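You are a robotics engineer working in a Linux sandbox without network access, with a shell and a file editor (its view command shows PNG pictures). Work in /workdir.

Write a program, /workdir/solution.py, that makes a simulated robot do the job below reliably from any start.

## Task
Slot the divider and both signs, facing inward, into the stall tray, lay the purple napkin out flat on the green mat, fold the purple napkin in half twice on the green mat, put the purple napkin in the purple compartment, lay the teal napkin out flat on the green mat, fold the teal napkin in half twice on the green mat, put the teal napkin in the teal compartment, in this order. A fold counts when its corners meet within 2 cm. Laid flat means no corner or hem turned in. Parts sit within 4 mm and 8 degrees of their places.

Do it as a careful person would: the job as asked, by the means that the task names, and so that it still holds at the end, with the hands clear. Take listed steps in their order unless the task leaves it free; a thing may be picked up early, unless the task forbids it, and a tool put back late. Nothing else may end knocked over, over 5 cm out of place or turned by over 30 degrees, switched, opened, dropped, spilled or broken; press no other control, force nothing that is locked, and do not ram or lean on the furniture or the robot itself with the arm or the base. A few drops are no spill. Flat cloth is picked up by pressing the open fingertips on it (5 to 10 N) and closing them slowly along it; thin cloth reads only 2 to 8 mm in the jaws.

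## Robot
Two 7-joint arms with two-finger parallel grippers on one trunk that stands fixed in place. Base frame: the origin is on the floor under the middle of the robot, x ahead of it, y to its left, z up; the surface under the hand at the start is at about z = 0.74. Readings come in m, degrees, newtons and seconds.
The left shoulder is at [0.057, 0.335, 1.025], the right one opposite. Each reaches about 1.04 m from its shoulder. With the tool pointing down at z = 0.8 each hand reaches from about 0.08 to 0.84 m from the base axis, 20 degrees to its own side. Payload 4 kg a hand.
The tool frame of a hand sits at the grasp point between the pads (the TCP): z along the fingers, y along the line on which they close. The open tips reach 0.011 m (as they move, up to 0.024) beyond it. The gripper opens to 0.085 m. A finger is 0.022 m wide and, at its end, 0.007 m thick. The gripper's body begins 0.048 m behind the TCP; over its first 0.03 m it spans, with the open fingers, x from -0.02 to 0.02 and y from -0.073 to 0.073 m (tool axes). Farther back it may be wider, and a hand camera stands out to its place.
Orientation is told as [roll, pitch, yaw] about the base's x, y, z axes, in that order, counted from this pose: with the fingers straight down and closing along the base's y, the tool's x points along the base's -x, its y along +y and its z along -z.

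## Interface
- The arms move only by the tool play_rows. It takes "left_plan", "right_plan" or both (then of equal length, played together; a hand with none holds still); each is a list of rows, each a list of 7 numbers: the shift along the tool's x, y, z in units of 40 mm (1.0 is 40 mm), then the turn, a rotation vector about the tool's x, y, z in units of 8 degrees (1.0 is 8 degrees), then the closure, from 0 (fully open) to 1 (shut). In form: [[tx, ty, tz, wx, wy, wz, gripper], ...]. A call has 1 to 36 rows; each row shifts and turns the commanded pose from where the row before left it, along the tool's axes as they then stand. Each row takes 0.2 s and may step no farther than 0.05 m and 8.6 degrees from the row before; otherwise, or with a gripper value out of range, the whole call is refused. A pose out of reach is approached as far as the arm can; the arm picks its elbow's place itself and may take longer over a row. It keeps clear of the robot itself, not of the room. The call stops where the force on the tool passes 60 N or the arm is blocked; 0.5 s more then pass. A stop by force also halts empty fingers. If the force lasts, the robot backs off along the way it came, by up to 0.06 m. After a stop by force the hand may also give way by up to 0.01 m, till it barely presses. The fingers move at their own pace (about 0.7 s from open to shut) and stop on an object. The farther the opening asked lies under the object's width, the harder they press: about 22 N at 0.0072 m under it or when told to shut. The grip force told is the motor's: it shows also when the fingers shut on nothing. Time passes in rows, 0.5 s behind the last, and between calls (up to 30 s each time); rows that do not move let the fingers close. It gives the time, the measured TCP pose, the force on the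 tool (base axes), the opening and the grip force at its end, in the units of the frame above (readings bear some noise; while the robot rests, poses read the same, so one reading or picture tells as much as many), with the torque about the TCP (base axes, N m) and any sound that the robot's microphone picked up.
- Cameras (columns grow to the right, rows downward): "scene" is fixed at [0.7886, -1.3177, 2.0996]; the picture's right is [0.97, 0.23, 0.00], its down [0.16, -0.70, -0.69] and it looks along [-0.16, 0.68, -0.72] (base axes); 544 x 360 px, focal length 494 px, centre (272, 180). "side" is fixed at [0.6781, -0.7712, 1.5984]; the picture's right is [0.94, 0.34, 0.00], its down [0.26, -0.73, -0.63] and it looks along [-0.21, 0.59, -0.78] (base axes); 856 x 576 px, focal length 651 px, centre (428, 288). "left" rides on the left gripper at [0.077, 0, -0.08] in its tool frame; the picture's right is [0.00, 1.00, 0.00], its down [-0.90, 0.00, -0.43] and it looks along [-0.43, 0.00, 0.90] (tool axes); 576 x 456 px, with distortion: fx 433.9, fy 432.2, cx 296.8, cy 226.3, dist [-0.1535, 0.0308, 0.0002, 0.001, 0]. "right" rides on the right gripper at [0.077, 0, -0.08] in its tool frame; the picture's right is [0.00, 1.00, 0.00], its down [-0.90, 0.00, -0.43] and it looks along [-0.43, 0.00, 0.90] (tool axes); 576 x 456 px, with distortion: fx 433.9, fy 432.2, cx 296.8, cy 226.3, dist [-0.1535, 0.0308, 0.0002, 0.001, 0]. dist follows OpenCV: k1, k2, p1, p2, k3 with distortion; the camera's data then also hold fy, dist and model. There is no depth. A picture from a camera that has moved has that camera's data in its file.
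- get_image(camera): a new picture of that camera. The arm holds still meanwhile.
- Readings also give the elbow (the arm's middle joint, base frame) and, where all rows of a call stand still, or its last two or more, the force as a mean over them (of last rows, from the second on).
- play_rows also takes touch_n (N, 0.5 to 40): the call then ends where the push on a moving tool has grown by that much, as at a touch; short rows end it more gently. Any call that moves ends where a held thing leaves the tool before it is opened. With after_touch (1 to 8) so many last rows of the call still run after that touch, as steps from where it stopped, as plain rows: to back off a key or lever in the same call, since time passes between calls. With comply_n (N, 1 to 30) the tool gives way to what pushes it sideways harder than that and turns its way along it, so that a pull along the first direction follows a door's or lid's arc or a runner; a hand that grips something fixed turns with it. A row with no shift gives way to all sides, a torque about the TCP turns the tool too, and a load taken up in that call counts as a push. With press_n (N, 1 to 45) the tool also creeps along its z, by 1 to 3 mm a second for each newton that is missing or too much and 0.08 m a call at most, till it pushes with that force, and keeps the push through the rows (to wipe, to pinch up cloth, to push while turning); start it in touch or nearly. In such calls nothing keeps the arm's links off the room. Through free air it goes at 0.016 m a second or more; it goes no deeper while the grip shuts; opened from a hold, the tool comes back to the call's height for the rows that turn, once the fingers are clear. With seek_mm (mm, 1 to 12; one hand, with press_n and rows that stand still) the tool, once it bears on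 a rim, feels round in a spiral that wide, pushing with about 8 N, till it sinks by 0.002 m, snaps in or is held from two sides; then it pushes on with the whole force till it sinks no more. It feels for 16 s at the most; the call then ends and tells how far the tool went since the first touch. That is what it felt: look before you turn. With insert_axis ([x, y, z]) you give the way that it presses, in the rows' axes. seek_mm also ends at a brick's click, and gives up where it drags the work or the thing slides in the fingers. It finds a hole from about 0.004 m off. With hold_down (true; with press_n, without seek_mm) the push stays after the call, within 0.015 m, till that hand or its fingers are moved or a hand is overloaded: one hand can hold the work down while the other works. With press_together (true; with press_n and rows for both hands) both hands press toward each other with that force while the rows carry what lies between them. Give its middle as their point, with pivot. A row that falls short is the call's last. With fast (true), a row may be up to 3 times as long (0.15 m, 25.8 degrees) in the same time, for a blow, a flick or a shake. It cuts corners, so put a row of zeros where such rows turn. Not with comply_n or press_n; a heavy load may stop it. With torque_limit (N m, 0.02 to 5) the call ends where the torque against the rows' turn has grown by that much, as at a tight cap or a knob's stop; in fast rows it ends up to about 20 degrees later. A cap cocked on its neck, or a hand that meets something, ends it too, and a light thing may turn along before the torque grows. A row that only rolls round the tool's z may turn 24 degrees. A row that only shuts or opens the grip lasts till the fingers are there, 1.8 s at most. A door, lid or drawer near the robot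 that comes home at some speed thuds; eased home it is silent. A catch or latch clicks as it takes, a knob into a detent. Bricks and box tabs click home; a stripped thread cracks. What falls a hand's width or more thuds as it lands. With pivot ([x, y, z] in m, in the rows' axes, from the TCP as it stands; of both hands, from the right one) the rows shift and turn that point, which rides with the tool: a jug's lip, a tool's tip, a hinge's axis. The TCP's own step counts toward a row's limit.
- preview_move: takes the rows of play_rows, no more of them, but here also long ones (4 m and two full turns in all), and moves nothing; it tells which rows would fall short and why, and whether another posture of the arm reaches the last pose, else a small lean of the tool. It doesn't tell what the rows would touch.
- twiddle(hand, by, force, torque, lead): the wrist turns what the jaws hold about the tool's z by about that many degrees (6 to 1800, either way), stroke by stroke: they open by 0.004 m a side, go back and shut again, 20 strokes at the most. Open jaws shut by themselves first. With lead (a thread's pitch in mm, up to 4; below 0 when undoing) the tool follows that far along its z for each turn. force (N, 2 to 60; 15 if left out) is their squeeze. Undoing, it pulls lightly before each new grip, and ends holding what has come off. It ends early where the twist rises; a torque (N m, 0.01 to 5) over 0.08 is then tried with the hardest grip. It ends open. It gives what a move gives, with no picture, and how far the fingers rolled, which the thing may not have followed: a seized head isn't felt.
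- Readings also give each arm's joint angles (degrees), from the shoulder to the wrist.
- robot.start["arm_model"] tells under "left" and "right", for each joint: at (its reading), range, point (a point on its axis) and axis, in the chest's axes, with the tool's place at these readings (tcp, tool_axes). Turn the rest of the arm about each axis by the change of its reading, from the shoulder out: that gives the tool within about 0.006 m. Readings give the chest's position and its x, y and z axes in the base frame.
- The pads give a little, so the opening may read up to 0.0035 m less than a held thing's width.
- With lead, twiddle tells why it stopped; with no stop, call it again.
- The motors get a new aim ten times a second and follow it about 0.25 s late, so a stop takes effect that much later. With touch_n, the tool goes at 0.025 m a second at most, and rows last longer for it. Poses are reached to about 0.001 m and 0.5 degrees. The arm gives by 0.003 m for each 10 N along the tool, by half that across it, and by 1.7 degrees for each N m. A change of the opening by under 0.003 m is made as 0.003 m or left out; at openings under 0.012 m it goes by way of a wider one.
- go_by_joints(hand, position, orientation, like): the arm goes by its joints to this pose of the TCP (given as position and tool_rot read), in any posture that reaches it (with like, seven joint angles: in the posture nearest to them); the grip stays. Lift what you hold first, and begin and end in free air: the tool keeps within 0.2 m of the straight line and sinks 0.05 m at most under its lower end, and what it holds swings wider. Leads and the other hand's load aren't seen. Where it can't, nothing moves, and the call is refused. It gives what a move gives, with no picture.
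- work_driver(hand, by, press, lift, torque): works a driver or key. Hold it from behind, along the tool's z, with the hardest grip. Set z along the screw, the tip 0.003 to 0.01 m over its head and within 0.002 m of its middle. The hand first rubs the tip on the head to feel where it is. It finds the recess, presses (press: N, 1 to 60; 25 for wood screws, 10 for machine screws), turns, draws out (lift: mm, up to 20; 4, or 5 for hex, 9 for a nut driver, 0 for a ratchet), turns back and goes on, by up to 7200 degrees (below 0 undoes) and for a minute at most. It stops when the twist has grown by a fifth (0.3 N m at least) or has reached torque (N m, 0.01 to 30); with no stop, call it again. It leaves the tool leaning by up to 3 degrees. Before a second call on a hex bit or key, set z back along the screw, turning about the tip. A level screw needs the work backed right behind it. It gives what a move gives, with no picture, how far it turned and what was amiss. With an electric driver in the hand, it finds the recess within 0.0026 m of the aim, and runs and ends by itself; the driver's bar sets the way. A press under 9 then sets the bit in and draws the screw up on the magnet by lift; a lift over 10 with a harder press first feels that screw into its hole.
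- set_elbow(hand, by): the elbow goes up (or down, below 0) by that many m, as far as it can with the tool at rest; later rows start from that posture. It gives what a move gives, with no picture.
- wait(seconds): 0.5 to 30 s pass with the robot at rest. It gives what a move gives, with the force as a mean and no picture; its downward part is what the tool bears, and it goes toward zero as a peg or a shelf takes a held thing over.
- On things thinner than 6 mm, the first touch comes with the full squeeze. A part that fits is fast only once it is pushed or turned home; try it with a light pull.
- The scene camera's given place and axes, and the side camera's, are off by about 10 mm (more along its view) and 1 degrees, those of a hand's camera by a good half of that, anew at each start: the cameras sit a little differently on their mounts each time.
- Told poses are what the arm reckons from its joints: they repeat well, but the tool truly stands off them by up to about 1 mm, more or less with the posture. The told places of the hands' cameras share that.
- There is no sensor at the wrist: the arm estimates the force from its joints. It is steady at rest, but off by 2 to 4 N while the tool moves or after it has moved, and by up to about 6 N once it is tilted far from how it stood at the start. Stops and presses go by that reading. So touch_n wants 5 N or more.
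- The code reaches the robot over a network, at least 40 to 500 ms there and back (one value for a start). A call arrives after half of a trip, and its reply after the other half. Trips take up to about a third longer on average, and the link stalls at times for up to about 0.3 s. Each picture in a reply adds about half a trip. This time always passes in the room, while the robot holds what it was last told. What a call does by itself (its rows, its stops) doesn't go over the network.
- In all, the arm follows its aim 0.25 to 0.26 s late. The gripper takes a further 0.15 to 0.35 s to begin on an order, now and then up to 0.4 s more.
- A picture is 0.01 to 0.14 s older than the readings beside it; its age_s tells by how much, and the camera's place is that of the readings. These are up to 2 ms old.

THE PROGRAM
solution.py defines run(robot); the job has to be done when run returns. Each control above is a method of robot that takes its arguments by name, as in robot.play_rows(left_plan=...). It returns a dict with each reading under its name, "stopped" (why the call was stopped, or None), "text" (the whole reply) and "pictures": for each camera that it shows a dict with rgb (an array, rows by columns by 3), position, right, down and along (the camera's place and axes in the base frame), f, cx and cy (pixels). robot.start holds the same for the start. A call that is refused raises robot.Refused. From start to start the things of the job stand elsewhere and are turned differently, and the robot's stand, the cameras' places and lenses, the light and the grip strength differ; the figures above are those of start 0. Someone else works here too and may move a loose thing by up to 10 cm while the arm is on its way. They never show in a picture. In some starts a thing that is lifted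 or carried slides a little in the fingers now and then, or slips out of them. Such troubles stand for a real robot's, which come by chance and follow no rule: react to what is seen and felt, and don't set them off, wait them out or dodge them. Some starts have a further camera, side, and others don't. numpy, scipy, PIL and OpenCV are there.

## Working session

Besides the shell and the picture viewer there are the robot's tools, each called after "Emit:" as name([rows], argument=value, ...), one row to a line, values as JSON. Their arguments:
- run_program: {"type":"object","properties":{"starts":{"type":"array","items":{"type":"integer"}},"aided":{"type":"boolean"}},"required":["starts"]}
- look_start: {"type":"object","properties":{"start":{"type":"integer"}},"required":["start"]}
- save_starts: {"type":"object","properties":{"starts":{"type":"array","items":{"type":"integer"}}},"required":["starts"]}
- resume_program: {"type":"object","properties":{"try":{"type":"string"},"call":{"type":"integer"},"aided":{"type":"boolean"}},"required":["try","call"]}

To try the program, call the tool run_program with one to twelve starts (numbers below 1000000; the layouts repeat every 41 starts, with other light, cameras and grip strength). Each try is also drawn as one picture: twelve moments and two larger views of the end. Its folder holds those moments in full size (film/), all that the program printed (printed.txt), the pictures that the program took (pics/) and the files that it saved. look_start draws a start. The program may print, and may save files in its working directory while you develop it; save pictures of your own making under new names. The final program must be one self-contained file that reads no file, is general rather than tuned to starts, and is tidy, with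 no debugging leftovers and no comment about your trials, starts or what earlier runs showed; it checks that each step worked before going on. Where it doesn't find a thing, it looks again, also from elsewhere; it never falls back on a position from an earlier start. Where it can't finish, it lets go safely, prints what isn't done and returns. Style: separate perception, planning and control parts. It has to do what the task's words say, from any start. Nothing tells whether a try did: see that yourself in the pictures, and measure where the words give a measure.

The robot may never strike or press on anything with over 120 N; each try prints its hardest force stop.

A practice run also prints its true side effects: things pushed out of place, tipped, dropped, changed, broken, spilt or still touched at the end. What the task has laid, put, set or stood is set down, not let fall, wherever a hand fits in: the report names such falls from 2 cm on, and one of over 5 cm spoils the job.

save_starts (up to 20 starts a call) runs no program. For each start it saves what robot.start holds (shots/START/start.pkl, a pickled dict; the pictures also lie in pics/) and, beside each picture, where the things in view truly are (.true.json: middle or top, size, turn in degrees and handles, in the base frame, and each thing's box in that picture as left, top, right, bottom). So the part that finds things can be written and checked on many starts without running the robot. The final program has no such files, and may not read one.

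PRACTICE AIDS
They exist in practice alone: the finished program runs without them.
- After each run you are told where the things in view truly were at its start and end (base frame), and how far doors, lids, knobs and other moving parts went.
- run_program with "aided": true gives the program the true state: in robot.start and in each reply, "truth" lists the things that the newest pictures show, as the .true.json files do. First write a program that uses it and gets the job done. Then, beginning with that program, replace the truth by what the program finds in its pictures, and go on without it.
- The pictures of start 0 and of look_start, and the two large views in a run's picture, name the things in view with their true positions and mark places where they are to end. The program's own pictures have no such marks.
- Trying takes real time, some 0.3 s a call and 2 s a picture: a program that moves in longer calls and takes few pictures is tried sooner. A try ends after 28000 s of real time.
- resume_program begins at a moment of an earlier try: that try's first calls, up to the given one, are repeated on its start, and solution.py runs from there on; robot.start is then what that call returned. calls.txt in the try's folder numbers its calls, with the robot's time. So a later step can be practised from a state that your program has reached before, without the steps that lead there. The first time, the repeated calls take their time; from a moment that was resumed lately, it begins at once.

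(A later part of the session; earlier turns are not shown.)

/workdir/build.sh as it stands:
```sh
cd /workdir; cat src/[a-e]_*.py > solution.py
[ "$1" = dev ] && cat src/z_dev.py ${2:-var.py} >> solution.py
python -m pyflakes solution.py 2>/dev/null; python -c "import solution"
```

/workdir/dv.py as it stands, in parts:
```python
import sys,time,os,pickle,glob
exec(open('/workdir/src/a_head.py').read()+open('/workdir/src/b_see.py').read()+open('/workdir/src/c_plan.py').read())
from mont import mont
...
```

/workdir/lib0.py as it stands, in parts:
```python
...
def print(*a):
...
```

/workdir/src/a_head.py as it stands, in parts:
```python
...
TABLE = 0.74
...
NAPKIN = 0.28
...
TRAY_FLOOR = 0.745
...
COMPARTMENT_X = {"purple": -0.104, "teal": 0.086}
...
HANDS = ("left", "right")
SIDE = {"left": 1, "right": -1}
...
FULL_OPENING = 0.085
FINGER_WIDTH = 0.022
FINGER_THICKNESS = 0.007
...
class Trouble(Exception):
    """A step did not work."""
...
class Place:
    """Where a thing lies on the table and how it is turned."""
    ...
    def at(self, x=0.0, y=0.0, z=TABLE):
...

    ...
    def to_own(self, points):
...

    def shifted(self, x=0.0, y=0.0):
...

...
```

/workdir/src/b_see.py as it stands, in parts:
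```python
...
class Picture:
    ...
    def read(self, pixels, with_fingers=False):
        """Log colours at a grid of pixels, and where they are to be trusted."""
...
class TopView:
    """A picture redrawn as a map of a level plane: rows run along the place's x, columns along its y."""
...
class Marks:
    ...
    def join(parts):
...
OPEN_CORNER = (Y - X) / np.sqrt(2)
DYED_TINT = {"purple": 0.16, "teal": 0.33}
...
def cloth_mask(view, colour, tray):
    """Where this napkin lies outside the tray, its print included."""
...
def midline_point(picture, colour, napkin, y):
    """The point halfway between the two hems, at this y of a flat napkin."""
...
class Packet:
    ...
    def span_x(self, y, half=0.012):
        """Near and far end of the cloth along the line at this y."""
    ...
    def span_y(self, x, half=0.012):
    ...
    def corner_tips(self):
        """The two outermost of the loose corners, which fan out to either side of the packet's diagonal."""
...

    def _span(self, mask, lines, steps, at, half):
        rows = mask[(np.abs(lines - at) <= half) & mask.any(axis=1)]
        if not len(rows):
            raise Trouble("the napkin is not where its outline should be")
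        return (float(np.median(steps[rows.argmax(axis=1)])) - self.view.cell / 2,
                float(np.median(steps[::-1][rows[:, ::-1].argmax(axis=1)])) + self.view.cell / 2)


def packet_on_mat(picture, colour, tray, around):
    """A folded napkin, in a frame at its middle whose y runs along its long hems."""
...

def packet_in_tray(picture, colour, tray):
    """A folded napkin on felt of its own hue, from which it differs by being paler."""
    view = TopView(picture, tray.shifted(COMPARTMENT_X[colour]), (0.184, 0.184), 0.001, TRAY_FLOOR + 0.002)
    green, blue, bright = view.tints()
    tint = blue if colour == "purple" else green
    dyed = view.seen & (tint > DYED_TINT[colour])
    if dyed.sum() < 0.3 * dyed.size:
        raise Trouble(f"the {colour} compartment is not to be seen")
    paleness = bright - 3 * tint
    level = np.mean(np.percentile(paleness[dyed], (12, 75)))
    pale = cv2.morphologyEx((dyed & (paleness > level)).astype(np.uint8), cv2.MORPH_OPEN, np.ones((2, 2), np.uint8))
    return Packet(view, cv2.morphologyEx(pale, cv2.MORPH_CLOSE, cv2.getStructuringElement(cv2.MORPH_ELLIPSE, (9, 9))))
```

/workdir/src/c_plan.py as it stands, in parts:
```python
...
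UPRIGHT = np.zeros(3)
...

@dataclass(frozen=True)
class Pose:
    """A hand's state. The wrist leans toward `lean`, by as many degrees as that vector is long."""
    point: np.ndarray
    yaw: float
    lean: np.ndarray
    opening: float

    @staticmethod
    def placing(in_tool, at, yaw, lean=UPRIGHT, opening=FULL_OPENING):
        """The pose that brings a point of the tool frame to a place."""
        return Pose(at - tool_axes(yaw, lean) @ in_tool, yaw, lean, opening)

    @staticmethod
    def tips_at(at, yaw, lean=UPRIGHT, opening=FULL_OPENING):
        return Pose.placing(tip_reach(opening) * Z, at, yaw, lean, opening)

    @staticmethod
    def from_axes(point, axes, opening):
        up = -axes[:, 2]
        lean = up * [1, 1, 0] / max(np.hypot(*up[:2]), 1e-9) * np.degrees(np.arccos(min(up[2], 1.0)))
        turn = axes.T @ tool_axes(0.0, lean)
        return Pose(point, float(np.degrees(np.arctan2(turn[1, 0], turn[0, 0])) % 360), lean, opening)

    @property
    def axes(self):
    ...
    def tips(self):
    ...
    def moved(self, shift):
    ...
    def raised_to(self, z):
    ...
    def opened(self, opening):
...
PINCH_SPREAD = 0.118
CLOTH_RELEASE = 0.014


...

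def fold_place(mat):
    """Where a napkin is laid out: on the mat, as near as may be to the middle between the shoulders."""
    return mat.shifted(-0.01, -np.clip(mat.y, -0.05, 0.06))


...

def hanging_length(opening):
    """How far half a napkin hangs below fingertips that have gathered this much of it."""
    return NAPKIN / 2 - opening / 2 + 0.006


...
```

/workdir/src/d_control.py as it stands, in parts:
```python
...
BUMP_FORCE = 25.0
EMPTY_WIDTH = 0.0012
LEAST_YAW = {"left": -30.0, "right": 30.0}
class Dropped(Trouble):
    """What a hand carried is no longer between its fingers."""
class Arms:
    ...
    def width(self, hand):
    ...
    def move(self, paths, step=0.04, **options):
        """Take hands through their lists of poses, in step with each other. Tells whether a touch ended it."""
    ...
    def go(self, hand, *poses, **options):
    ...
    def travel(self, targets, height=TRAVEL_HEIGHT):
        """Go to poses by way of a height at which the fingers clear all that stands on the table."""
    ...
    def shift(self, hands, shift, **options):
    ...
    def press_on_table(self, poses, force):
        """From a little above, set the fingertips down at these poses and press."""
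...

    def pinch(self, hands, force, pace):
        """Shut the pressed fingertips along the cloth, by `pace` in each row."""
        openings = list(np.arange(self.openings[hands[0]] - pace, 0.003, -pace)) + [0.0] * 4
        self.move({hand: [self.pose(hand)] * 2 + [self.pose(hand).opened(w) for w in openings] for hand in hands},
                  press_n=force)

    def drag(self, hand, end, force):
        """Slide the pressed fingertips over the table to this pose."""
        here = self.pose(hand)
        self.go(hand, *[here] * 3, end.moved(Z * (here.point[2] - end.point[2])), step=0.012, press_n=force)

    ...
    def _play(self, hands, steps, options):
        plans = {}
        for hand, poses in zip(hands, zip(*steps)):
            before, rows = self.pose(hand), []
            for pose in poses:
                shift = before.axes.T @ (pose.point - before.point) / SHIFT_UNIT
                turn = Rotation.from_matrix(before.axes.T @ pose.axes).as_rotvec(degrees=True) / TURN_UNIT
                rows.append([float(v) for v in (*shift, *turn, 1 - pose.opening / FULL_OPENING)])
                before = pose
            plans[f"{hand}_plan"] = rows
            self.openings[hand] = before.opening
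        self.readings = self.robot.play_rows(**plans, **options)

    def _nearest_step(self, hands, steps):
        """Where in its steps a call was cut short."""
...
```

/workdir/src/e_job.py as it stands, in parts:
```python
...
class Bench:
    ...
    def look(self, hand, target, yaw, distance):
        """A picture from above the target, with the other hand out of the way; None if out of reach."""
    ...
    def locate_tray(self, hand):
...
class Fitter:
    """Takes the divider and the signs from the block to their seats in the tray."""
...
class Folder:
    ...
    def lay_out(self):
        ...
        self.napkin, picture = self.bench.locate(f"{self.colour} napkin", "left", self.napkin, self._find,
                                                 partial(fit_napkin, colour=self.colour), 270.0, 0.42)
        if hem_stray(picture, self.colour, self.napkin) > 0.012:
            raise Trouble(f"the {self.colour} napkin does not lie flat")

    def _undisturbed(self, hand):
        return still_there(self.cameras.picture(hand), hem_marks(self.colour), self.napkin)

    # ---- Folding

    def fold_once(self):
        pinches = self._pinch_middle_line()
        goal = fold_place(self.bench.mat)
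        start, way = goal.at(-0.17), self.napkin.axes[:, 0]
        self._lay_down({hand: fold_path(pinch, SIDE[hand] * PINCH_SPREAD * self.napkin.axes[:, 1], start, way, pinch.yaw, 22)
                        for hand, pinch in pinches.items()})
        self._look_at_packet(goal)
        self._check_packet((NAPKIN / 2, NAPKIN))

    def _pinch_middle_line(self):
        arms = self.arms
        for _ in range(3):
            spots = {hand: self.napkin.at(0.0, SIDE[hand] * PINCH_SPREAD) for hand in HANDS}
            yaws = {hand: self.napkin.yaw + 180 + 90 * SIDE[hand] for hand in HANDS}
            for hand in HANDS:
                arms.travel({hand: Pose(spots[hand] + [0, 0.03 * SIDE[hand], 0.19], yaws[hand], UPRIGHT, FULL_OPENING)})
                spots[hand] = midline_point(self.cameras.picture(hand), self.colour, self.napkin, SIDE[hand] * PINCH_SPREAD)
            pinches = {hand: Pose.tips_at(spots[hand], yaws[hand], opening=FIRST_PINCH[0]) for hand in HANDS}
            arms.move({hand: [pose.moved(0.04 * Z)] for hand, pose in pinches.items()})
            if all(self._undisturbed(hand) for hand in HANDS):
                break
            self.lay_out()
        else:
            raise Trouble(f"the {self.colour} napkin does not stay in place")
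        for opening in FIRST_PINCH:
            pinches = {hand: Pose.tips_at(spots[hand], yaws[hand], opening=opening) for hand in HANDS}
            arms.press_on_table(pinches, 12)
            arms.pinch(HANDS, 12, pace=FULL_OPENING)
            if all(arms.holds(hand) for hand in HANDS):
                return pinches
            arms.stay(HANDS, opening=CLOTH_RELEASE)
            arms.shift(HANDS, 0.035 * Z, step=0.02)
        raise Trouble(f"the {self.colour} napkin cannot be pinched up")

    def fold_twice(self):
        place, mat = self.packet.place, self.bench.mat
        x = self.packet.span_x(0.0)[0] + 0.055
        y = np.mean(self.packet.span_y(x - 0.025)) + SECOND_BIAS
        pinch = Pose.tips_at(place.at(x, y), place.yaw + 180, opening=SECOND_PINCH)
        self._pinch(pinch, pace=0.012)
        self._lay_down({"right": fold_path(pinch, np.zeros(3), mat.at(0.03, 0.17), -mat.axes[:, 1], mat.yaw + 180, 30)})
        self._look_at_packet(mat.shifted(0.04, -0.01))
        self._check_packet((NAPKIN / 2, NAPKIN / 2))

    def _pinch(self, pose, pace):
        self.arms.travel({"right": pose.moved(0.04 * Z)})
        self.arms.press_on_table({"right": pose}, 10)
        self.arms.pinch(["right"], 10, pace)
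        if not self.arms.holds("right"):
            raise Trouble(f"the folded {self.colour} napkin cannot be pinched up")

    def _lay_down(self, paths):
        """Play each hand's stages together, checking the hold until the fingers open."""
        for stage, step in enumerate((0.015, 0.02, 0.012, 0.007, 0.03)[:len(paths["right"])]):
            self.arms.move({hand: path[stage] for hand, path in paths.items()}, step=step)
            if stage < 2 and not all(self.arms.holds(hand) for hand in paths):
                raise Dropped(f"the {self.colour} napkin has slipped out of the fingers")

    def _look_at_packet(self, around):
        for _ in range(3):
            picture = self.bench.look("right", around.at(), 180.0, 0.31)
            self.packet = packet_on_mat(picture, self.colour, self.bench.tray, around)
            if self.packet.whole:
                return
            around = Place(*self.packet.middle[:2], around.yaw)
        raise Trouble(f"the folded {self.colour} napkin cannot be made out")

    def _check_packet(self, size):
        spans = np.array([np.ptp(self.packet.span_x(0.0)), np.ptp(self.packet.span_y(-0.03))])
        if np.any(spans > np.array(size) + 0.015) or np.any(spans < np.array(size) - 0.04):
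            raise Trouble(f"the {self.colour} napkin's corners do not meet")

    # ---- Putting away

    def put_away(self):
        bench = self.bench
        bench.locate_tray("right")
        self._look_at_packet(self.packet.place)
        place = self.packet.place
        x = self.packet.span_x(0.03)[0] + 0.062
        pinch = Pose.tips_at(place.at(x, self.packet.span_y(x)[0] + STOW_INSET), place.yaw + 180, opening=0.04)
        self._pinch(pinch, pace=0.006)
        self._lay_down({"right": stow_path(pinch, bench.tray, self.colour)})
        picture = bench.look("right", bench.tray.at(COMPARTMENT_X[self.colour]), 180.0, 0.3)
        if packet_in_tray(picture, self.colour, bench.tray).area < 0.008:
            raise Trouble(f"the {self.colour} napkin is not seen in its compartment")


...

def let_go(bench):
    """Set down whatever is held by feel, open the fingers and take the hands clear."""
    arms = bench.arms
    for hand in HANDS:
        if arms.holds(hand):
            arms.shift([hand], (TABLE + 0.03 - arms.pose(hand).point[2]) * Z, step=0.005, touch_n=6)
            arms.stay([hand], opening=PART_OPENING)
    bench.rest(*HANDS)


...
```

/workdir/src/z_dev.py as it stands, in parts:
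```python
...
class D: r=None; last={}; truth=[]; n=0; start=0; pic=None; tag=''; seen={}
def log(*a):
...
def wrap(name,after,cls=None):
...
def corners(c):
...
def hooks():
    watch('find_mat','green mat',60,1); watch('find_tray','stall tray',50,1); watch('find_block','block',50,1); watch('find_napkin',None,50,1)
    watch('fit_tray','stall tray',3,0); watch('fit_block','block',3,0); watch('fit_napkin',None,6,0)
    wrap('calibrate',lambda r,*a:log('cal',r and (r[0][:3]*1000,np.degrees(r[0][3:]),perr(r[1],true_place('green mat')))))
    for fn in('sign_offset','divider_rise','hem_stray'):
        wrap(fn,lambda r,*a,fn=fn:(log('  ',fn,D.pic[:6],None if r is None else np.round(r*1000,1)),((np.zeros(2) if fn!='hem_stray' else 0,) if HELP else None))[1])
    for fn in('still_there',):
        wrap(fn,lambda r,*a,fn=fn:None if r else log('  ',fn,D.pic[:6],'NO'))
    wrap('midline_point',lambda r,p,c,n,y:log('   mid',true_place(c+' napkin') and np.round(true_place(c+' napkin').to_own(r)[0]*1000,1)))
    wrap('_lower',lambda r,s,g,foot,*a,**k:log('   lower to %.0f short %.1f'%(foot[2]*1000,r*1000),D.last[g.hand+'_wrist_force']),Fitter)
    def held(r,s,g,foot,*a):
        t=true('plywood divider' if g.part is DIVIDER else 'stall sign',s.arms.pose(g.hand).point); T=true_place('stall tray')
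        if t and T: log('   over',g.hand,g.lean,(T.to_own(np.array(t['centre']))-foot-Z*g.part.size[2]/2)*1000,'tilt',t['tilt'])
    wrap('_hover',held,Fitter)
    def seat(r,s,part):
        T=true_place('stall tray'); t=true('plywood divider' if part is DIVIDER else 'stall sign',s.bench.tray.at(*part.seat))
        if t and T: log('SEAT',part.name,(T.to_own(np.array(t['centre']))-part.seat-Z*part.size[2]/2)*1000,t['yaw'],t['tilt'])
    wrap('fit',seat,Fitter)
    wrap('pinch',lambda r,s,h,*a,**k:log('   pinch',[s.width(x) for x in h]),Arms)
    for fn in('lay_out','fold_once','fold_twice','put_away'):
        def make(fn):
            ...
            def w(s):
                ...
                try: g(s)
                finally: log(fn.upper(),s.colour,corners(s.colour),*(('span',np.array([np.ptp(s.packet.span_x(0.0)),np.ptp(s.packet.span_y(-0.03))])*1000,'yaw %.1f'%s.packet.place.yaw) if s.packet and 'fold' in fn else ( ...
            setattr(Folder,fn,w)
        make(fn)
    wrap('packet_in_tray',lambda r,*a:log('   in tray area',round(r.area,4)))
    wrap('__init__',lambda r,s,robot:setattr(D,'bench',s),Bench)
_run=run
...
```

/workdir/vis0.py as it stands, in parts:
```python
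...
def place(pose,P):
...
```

View /workdir/v/a.png

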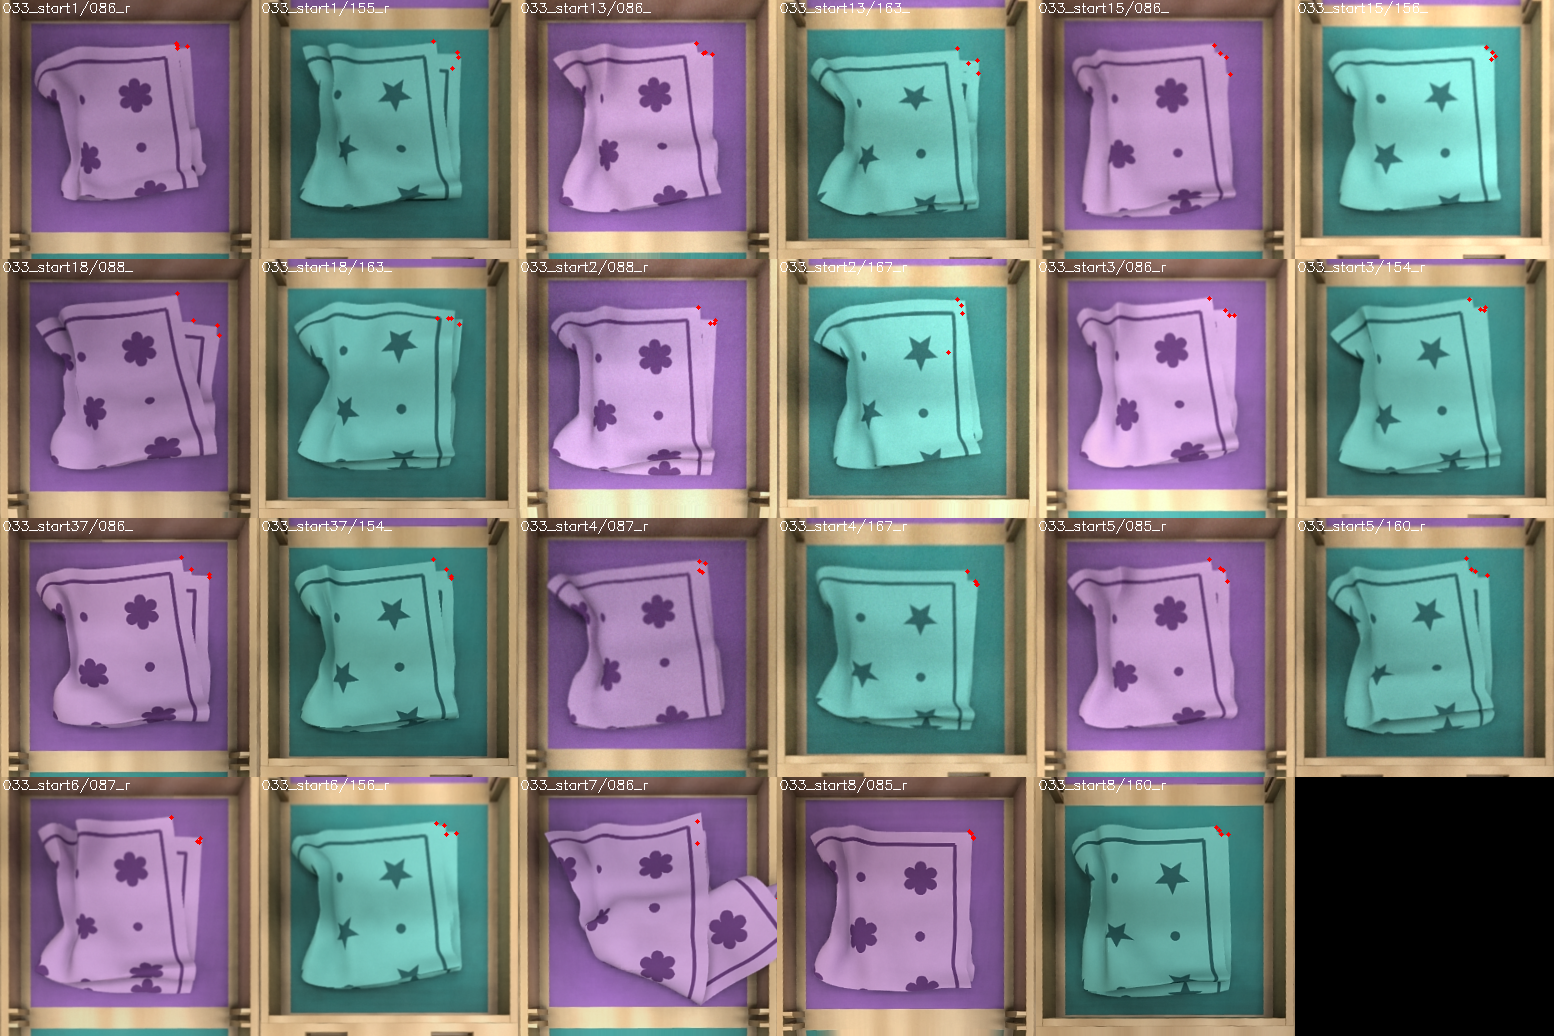

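```bash
cd /workdir
python - <<'E'
import re
s=open('src/b_see.py').read()
s=s.replace('''    dyed = view.seen & (tint > DYED_TINT[colour])
''','''    dyed = cv2.erode((view.seen & (tint > DYED_TINT[colour])).astype(np.uint8), np.ones((5, 5), np.uint8)) > 0
''')
s=s.replace('''def packet_in_tray(''','''def packet_unmoved(picture, colour, tray, packet):
    view = TopView(picture, packet.place, (0.36, 0.44), 0.001, TABLE + 0.001)
    before = packet.mask & view.seen
    return np.sum(cloth_mask(view, colour, tray) & before) >= 0.8 * before.sum()


def packet_in_tray(''')
open('src/b_see.py','w').write(s)

s=open('src/c_plan.py').read()
s=s.replace('''CLOTH_RELEASE = 0.014
''','''FIRST_PINCHES = (0.03, 0.056, 0.085)
CLOTH_RELEASE = 0.014
STOW_X, STOW_DEPTH, STOW_LEAN, JOG_DEPTH, JOG_GAP, F2 = 0.063, 0.04, 25, 0.004, 0.007, 12
''')
s=s.replace('''def fold_place(mat):''','''@dataclass(frozen=True)
class Pinch:
    """Open fingertips pressed on cloth, which close along it by `pace` in each row until `gap` is left.

    With `pin`, the hand follows so that the finger on that side stays where it is.
    """
    start: Pose
    force: float
    pace: float = FULL_OPENING
    gap: float = 0.0
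    pin: tuple = (0.0, 0.0, 0.0)

    def closing(self, pressed):
        wide = self.start.opening
        openings = [wide] * 3 + list(np.arange(wide - self.pace, self.gap + 0.003, -self.pace)) + [self.gap] * 5
        return [pressed.opened(now).moved(np.array(self.pin) * (wide - before) / 2)
                for before, now in zip(openings, openings[1:])]

    @property
    def end(self):
        return self.closing(self.start)[-1]


def fold_place(mat):''')
i=s.index('def hanging_length')
s=s[:i]+'''def middle_pinches(packet):
    """Across a napkin folded once: a light tuck at its crease, which starts a ridge in both layers, and the hold."""
    near, far = packet.span_x(0.0)
    tuck = packet.place.at(far - 0.018, np.mean(packet.span_y(far - 0.03, 0.008)) + 0.001)
    hold = packet.place.at(near + 0.063, np.mean(packet.span_y(near + 0.038)) + 0.001)
    yaw = packet.place.yaw + 180
    return (Pinch(Pose.tips_at(tuck, yaw, opening=0.03), 12, gap=0.016),
            Pinch(Pose.tips_at(hold, yaw, opening=0.057), F2, pace=0.012))


def crease_pinch(packet):
    """One finger pins a napkin folded twice; the other pushes the second crease up against it."""
    x = packet.span_x(0.03)[0] + STOW_X
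    opening = STOW_DEPTH + 0.008
    spot = packet.place.at(x, packet.span_y(x)[0] - 0.008 + opening / 2)
    return Pinch(Pose.tips_at(spot, packet.place.yaw + 180, opening=opening), 10, 0.006, pin=packet.place.axes[:, 1])


def corner_pinch(packet, floor, room=np.inf):
    """Nudges the loose corners together from both sides, within walls that far from the packet's frame."""
    middle = packet.place.to_own(packet.corner_tips().mean(axis=0)) - JOG_DEPTH * OPEN_CORNER
    free = np.sqrt(2) * (room - max(-middle[0], middle[1])) - FINGER_WIDTH / 2 - FINGER_THICKNESS
    if free < 0.012:
        return None
    start = Pose.tips_at(packet.place.at(*middle[:2], floor), packet.place.yaw + 135, opening=min(0.06, 2 * free))
    return Pinch(start, 5, 0.008, JOG_GAP)


def fold_path(pinch, over, way, yaw, lean):
    """From a pinch on the middle line: lift till both halves hang, then lay them down by trailing their hems.

    Gives stages, each as poses and a step; the ramp begins above `over` and runs along `way`.
    """
    hanging = NAPKIN / 2 - pinch.start.opening / 2 + 0.006

    def pose(along, height, angle=lean, opening=0.0):
        return Pose.tips_at(over + along * way + height * Z, yaw, angle * way, opening)

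    return [([pinch.end.raised_to(TABLE + hanging + 0.046)], 0.015),
            ([pose(0.0, hanging + 0.022)] * 3, 0.02),
            ([pose(0.0, hanging + 0.008), pose(0.13, hanging - 0.04), pose(0.24, 0.008)], 0.012),
            ([pose(0.24, 0.008, opening=CLOTH_RELEASE), pose(0.265, 0.012, opening=CLOTH_RELEASE)], 0.007),
            ([pose(0.27, 0.04, lean / 2, CLOTH_RELEASE), pose(0.265, 0.13, 0.0, CLOTH_RELEASE)], 0.03)]


def stow_path(pinch, tray, colour):
    """From a pinch by the second crease: lift, come in over the compartment's near wall and lay the packet down."""
    def pose(y, height, opening=0.0):
        spot = tray.at(COMPARTMENT_X[colour] + STOW_X - 0.055, y + STOW_DEPTH - 0.04, TABLE + height)
        return Pose.tips_at(spot, tray.yaw + 180, -STOW_LEAN * tray.axes[:, 1], opening)

    down = pose(-0.046, 0.014, CLOTH_RELEASE)
    return [([pinch.end.raised_to(TABLE + 0.174)], 0.015),
            ([pose(0.14, 0.13)], 0.02),
            ([pose(0.07, 0.115), pose(0.02, 0.06), pose(-0.031, 0.04), pose(-0.046, 0.014)], 0.012),
            ([down, down.moved(-0.045 * down.axes[:, 2])], 0.007)]
'''
open('src/c_plan.py','w').write(s)

s=open('src/d_control.py').read()
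i=s.index('    def pinch('); j=s.index('    def drag(')
s=s[:i]+'''    def pinch(self, pinches):
        """Press the fingertips on cloth and close them along it; tells whether all hands then hold something."""
        force = max(pinch.force for pinch in pinches.values())
        self.press_on_table({hand: pinch.start for hand, pinch in pinches.items()}, force)
        self.move({hand: pinch.closing(self.pose(hand)) for hand, pinch in pinches.items()}, press_n=force)
        return all(map(self.holds, pinches))

    def leave_cloth(self, hands):
        """Take the fingertips off the cloth before they open, so that they do not draw it apart."""
        self.shift(hands, 0.003 * Z)
        self.move({hand: [self.pose(hand).opened(0.016).moved(height * Z) for height in (0, 0.04)] for hand in hands},
                  step=0.012)

'''+s[j:]
s=s.replace('EMPTY_WIDTH = 0.0012','EMPTY_WIDTH = 0.0008')
s=s.replace('''            self.openings[hand] = before.opening
        self.readings = self.robot.play_rows(**plans, **options)
''','''        self.readings = self.robot.play_rows(**plans, **options)
        self.openings.update((hand, pose.opening) for hand, pose in zip(hands, steps[-1]))
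''')
open('src/d_control.py','w').write(s)

s=open('src/e_job.py').read()
i=s.index('    # ---- Folding'); j=s.index('def let_go')
s=s[:i]+'''    # ---- Folding

    def fold_once(self):
        pinches = self._pinch_middle_line()
        goal, (way, across, _) = fold_place(self.bench.mat), self.napkin.axes.T
        self._lay_down({hand: fold_path(pinch, goal.at(-0.17) + SIDE[hand] * PINCH_SPREAD * across, way, pinch.start.yaw, 22)
                        for hand, pinch in pinches.items()})
        self._look_on_mat(goal)
        self._check_size((NAPKIN / 2, NAPKIN))

    def _pinch_middle_line(self):
        arms = self.arms
        for _ in range(3):
            spots = {hand: self.napkin.at(0.0, SIDE[hand] * PINCH_SPREAD) for hand in HANDS}
            yaws = {hand: self.napkin.yaw + 180 + 90 * SIDE[hand] for hand in HANDS}
            for hand in HANDS:
                arms.travel({hand: Pose(spots[hand] + [0, 0.03 * SIDE[hand], 0.19], yaws[hand], UPRIGHT, FULL_OPENING)})
                spots[hand] = midline_point(self.cameras.picture(hand), self.colour, self.napkin, SIDE[hand] * PINCH_SPREAD)
            arms.move({hand: [Pose.tips_at(spots[hand] + 0.04 * Z, yaws[hand], opening=FIRST_PINCHES[0])] for hand in HANDS})
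            if all(self._undisturbed(hand) for hand in HANDS):
                break
            self.lay_out()
        else:
            raise Trouble(f"the {self.colour} napkin does not stay in place")
        for opening in FIRST_PINCHES:
            pinches = {hand: Pinch(Pose.tips_at(spots[hand], yaws[hand], opening=opening), 12) for hand in HANDS}
            if arms.pinch(pinches):
                return pinches
            arms.leave_cloth(HANDS)
        raise Trouble(f"the {self.colour} napkin cannot be pinched up")

    def fold_twice(self):
        mat = self.bench.mat
        pinch = self._pinch_packet(middle_pinches)
        self._lay_down({"right": fold_path(pinch, mat.at(0.03, 0.17), -mat.axes[:, 1], mat.yaw + 180, 42)})
        self._look_on_mat(mat.shifted(0.04, -0.01))
        self._gather_corners(lambda: self._look_on_mat(self.packet.place), TABLE)

    def _pinch_packet(self, plan):
        """Make the pinches that `plan` gives for the folded napkin, of which the last has to hold it."""
        for _ in range(3):
            *tucks, hold = plan(self.packet)
            self.arms.travel({"right": (*tucks, hold)[0].start.moved(0.04 * Z)})
            if packet_unmoved(self.cameras.picture("right"), self.colour, self.bench.tray, self.packet):
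                for tuck in tucks:
                    self.arms.pinch({"right": tuck})
                    self.arms.go("right", self.arms.pose("right").moved(0.04 * Z), hold.start.moved(0.04 * Z), step=0.015)
                if self.arms.pinch({"right": hold}):
                    return hold
                self.arms.leave_cloth(["right"])
            self._look_on_mat(self.packet.place)
        raise Trouble(f"the folded {self.colour} napkin cannot be pinched up")

    def _lay_down(self, paths):
        """Play the hands' stages together, checking the hold for as long as the cloth hangs."""
        for number, stages in enumerate(zip(*paths.values())):
            self.arms.move({hand: poses for hand, (poses, _) in zip(paths, stages)}, step=stages[0][1])
            if number < 2 and not all(map(self.arms.holds, paths)):
                raise Dropped(f"the {self.colour} napkin has slipped out of the fingers")

    def _gather_corners(self, look, floor, room=np.inf):
        """Nudge the loose corners together for as long as they are seen to fan out."""
        for _ in range(3):
            pinch = corner_pinch(self.packet, floor, room)
            if pinch is None or self.packet.corner_spread() < NEAT_SPREAD:
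                break
            self.arms.travel({"right": pinch.start.moved(0.05 * Z)})
            self.arms.pinch({"right": pinch})
            self.arms.leave_cloth(["right"])
            look()
        self._check_size((NAPKIN / 2, NAPKIN / 2))
        if self.packet.corner_spread() > 0.025:
            raise Trouble(f"the {self.colour} napkin's corners do not meet")

    def _look_on_mat(self, around):
        for _ in range(3):
            picture = self.bench.look("right", around.at(), 180.0, 0.31)
            self.packet = packet_on_mat(picture, self.colour, self.bench.tray, around)
            if self.packet.whole:
                return
            around = Place(*self.packet.middle[:2], around.yaw)
        raise Trouble(f"the folded {self.colour} napkin cannot be made out")

    def _check_size(self, size):
        x, y, _ = self.packet.place.to_own(self.packet.middle)
        spans = np.array([np.ptp(self.packet.span_x(y)), np.ptp(self.packet.span_y(x - 0.03))])
        if np.any(spans > np.array(size) + 0.02) or np.any(spans < np.array(size) - 0.05):
            raise Trouble(f"the {self.colour} napkin does not lie folded in half")

    # ---- Putting away

    def put_away(self):
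        self.bench.locate_tray("right")
        self._look_on_mat(self.packet.place)
        pinch = self._pinch_packet(lambda packet: [crease_pinch(packet)])
        self._lay_down({"right": stow_path(pinch, self.bench.tray, self.colour)})
        self._look_in_tray()
        self._gather_corners(self._look_in_tray, TRAY_FLOOR, room=0.089)

    def _look_in_tray(self):
        picture = self.bench.look("right", self.bench.tray.at(COMPARTMENT_X[self.colour]), 180.0, 0.27)
        self.packet = packet_in_tray(picture, self.colour, self.bench.tray)


NEAT_SPREAD = 0.01


'''+s[j:]
open('src/e_job.py','w').write(s)
s=open('src/b_see.py').read()
s=s.replace('''    def _span(self, mask''','''    def corner_spread(self):
        return float(np.linalg.norm(np.subtract(*self.corner_tips())))

    def _span(self, mask''')
open('src/b_see.py','w').write(s)
E
python t_pk.py; cat st.py | head -30; ls runs/033_start1 | head -80
```

```text
tray 177 mean [18.1 22.5  1.   1.6  7.1] sd [18.8 12.   9.   4.6  7.7] p2/98 [[-11.   -6.4  -3.7]
 [ 13.5  12.3  30.3]]
  true 0 10 21 seen [ 1.4  2.4  6.7 11.6 12.4]
  true 10 15 43 seen [ 1.4  2.2  7.3 15.1 29.2]
  true 15 20 24 seen [ 1.4  2.5 15.  20.6 62.6]
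  true 20 25 24 seen [ 1.4  4.1 20.1 25.3 26.6]
  true 25 35 38 seen [ 1.4  2.1 25.1 32.6 35.1]
  true 35 60 27 seen [  3.3   5.7  39.7  76.7 141.9]
mat 215 mean [14.  18.1 -0.1  1.5  6.3] sd [10.2 11.   3.8  3.8  7.1] p2/98 [[-10.   -2.7  -1.2]
 [  9.1  15.   28.6]]
  true 0 10 49 seen [ 2.4  3.5  6.7 10.8 12.3]
  true 10 15 59 seen [ 1.4  4.  10.4 15.8 17.7]
  true 15 20 41 seen [ 2.4  5.  17.8 21.1 22.8]
  true 20 25 23 seen [ 2.8  4.5 20.6 24.2 26.2]
  true 25 35 22 seen [ 1.4  2.5 18.4 29.2 35. ]
  true 35 60 21 seen [ 2.4  5.2 36.4 50.2 57. ]
import glob,re,sys,numpy as np
def K(l):
    k=np.array([[int(x) for x in m] for m in re.findall(r'\((-?\d+),(-?\d+),(-?\d+)\)',l)])[:4].astype(float); return k-k.mean(0)
def G(k): return np.linalg.norm(k[:,None]-k[None],axis=2).max()
f=lambda k,n=2:' '.join('(%3d,%3d)'%tuple(p[:2] if n==2 else p[[0,2]]*[1,-1]) for p in k)
rows=[]
for n in sys.argv[1:]:
  for r in sorted(glob.glob(f'runs/{n}_*')):
    for l in open(r+'/log.txt'):
        if 'FOLD_TWICE' in l: a=K(l) if '(' in l else None; va=l.split('FOLD_TWICE')[1].split()[0]
        if 'snap stowpinch' in l: b=K(l)
        if 'snap stowhang' in l: c=K(l)
        if 'PUT_AWAY' in l and G(a)<26:
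            d=K(l); rows.append((l.split('PUT_AWAY')[1].split()[0],r[5:].replace('_start','s'),va,'G%2d'%G(a),'pinch+',f(b-a),'G%2d'%G(b),'hang G%2d'%G(c),'end+',f(d-b),'G%2d'%G(d)))
for r in sorted(rows): print(*r)
001_sc_set_up.pkl
001_sc_set_up.png
005_le_calibrate.pkl
005_le_calibrate.png
007_le_calibrate.pkl
007_le_calibrate.png
009_le_calibrate.pkl
009_le_calibrate.png
011_le_calibrate.pkl
011_le_calibrate.png
013_le_calibrate.pkl
013_le_calibrate.png
016_ri_calibrate.pkl
016_ri_calibrate.png
018_ri_calibrate.pkl
018_ri_calibrate.png
020_ri_calibrate.pkl
020_ri_calibrate.png
022_ri_calibrate.pkl
022_ri_calibrate.png
024_ri_calibrate.pkl
024_ri_calibrate.png
025_sc_leads.pkl
025_sc_leads.png
027_ri_locate_tray.pkl
027_ri_locate_tray.png
028_sc_leads.pkl
028_sc_leads.png
031_le_look_at_napkin.pkl
031_le_look_at_napkin.png
033_le_undisturbed.pkl
033_le_undisturbed.png
039_le_look_at_napkin.pkl
039_le_look_at_napkin.png
041_le_pinch_middle_line.pkl
041_le_pinch_middle_line.png
043_ri_pinch_middle_line.pkl
043_ri_pinch_middle_line.png
045_le_undisturbed.pkl
045_le_undisturbed.png
046_ri_undisturbed.pkl
046_ri_undisturbed.png
057_ri_look_at_packet.pkl
057_ri_look_at_packet.png
064_ri_snap2.pkl
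064_ri_snap2.png
068_ri_snap2.pkl
068_ri_snap2.png
072_ri_snap2.pkl
072_ri_snap2.png
076_ri_look_at_packet.pkl
076_ri_look_at_packet.png
086_ri_put_away_b.pkl
086_ri_put_away_b.png
089_sc_leads.pkl
089_sc_leads.png
092_le_look_at_napkin.pkl
092_le_look_at_napkin.png
094_le_undisturbed.pkl
094_le_undisturbed.png
100_le_look_at_napkin.pkl
100_le_look_at_napkin.png
102_le_undisturbed.pkl
102_le_undisturbed.png
108_le_look_at_napkin.pkl
108_le_look_at_napkin.png
110_le_pinch_middle_line.pkl
110_le_pinch_middle_line.png
112_ri_pinch_middle_line.pkl
112_ri_pinch_middle_line.png
114_le_undisturbed.pkl
114_le_undisturbed.png
115_ri_undisturbed.pkl
115_ri_undisturbed.png
126_ri_look_at_packet.pkl
126_ri_look_at_packet.png
133_ri_snap2.pkl
133_ri_snap2.png
137_ri_snap2.pkl
137_ri_snap2.png
```

```bash
cd /workdir && python - <<'E'
s=open('src/z_dev.py').read()
s=s.replace('''wrap('pinch',lambda r,s,h,*a,**k:log('   pinch',[s.width(x) for x in h]),Arms)''','''wrap('pinch',lambda r,s,h:log('   pinch',[s.width(x) for x in h]) if list(h.values())[0].gap==0 else log('   nudge %.0f z%.1f'%(list(h.values())[0].start.opening*1000,s.pose('right').tips[2]*1000-740)),Arms)
    for fn in('_look_on_mat','_look_in_tray'):
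        wrap(fn,lambda r,s,*a,fn=fn:log('  LOOK',fn[9:],D.pic[:3],corners(s.colour),'seen %.0f'%(s.packet.corner_spread()*1000)),Folder)''')
s=s.replace('''finally: log(fn.upper(),s.colour,corners(s.colour),*(('span',np.array([np.ptp(s.packet.span_x(0.0)),np.ptp(s.packet.span_y(-0.03))])*1000,'yaw %.1f'%s.packet.place.yaw) if s.packet and 'fold' in fn else ()))''','''finally: log(fn.upper(),s.colour,getattr(s,'v',''))''')
s=s.replace('''    wrap('packet_in_tray',lambda r,*a:log('   in tray area',round(r.area,4)))\n''','')
s=s.replace("for fn in('still_there',):","for fn in('still_there','packet_unmoved'):")
open('src/z_dev.py','w').write(s)
E
cat > vc.py <<'E'
HELP=True
STARTS=[1,2,3,4,5,6,7,8,13,15,18,37]
def cloth_only():
    def fit(s,part):
        if s.bench.tray is None: s.bench.locate_tray('right')
    Fitter.fit=fit
def lenient():
    for fn in('_check_size','_gather_corners'):
        def make(g):
            def w(s,*a,**k):
                try: g(s,*a,**k)
                except Trouble as e: log('  TROUBLE',e)
            return w
        setattr(Folder,fn,make(getattr(Folder,fn)))
def index(s): return STARTS.index(D.start)*2+(s.colour=='teal')
def before(fn,g,cls=Folder):
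    o=getattr(cls,fn)
    def w(s,*a,**k): g(s,*a,**k); return o(s,*a,**k)
    setattr(cls,fn,w)
def snap(s,what,cam='right'):
    s.cameras.picture(cam); log('  snap',what,D.pic[:3],corners(s.colour))
E
cat > v34.py <<'E'
def choose(s):
    i=index(s); st=[(0.063,0.04,25),(0.048,0.04,25),(0.063,0.04,35)][i%3]; f=(12,20)[i//3%2]; j=(0.002,0.007)[i//6%2]
    globals().update(STOW_X=st[0],STOW_DEPTH=st[1],STOW_LEAN=st[2],F2=f,JOG_DEPTH=j); s.v='%s f%d j%d'%('abc'[i%3],f,j*1000)
def variant(robot):
    cloth_only(); lenient(); before('lay_out',choose)
    globals()['NEAT_SPREAD']=0.008
E
cat > cl.py <<'E'
import glob,re,sys,os
n=sys.argv[1] if len(sys.argv)>1 else sorted(os.listdir('runs'))[-1][:3]; full=len(sys.argv)>2
rows=[]
for r in sorted(glob.glob(f'runs/{n}_*')):
    cur=['']; txt=open(r+'/log.txt').read(); last=None; f1=True
    for l in txt.splitlines():
        l=re.sub(r'^\[ *\d+\] +','',l)
        if l.startswith('LAY_OUT'): cur=[' '.join(l.split()[2:])+' '+r[9:].replace('start','s')+l[8]]; rows.append(cur); f1=True
        elif l.startswith('pinch'): cur.append('w'+','.join('%.1f'%(float(x)*1000) for x in re.findall(r'[\d.]+',l)))
        elif l.startswith('nudge') and not l.startswith('nudge 30'): cur.append('>'+l.split()[1]+(l.split()[2] if float(l.split()[2][1:])>9 else ''))
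        elif l.startswith('FOLD_ONCE'): f1=False; cur.append('|')
        elif l.startswith('FOLD_TWICE'): cur.append('|')
        elif l.startswith(('LOOK','snap')):
            g=re.search(r'GAP (\d+)',l); g=int(g.group(1)) if g else -1; seen=l.split()[-1] if 'seen' in l else l.split()[1]
            if f1: cur.append('F1 %d'%g)
            elif (g,l.split()[1])!=last or cur[-1]!='|': cur.append('G%d[%s]'%(g,seen)+(''.join(re.findall(r'\([-\d,]+\)',l)) if g>20 or full else ''))
            last=(g,l.split()[1])
        elif l.startswith(('TROUBLE','packet_unm','REACH','stop')): cur.append('!'+l[:60])
    if 'Error' in txt: print(r,txt[-500:])
    p=open(r+'/printed.txt').read()[:90]
    if p.strip(): print(r,p)
for c in sorted(rows): print(' '.join(c))
E
cat vc.py v34.py > var.py; ./build.sh dev
```

```text
(no output)
```

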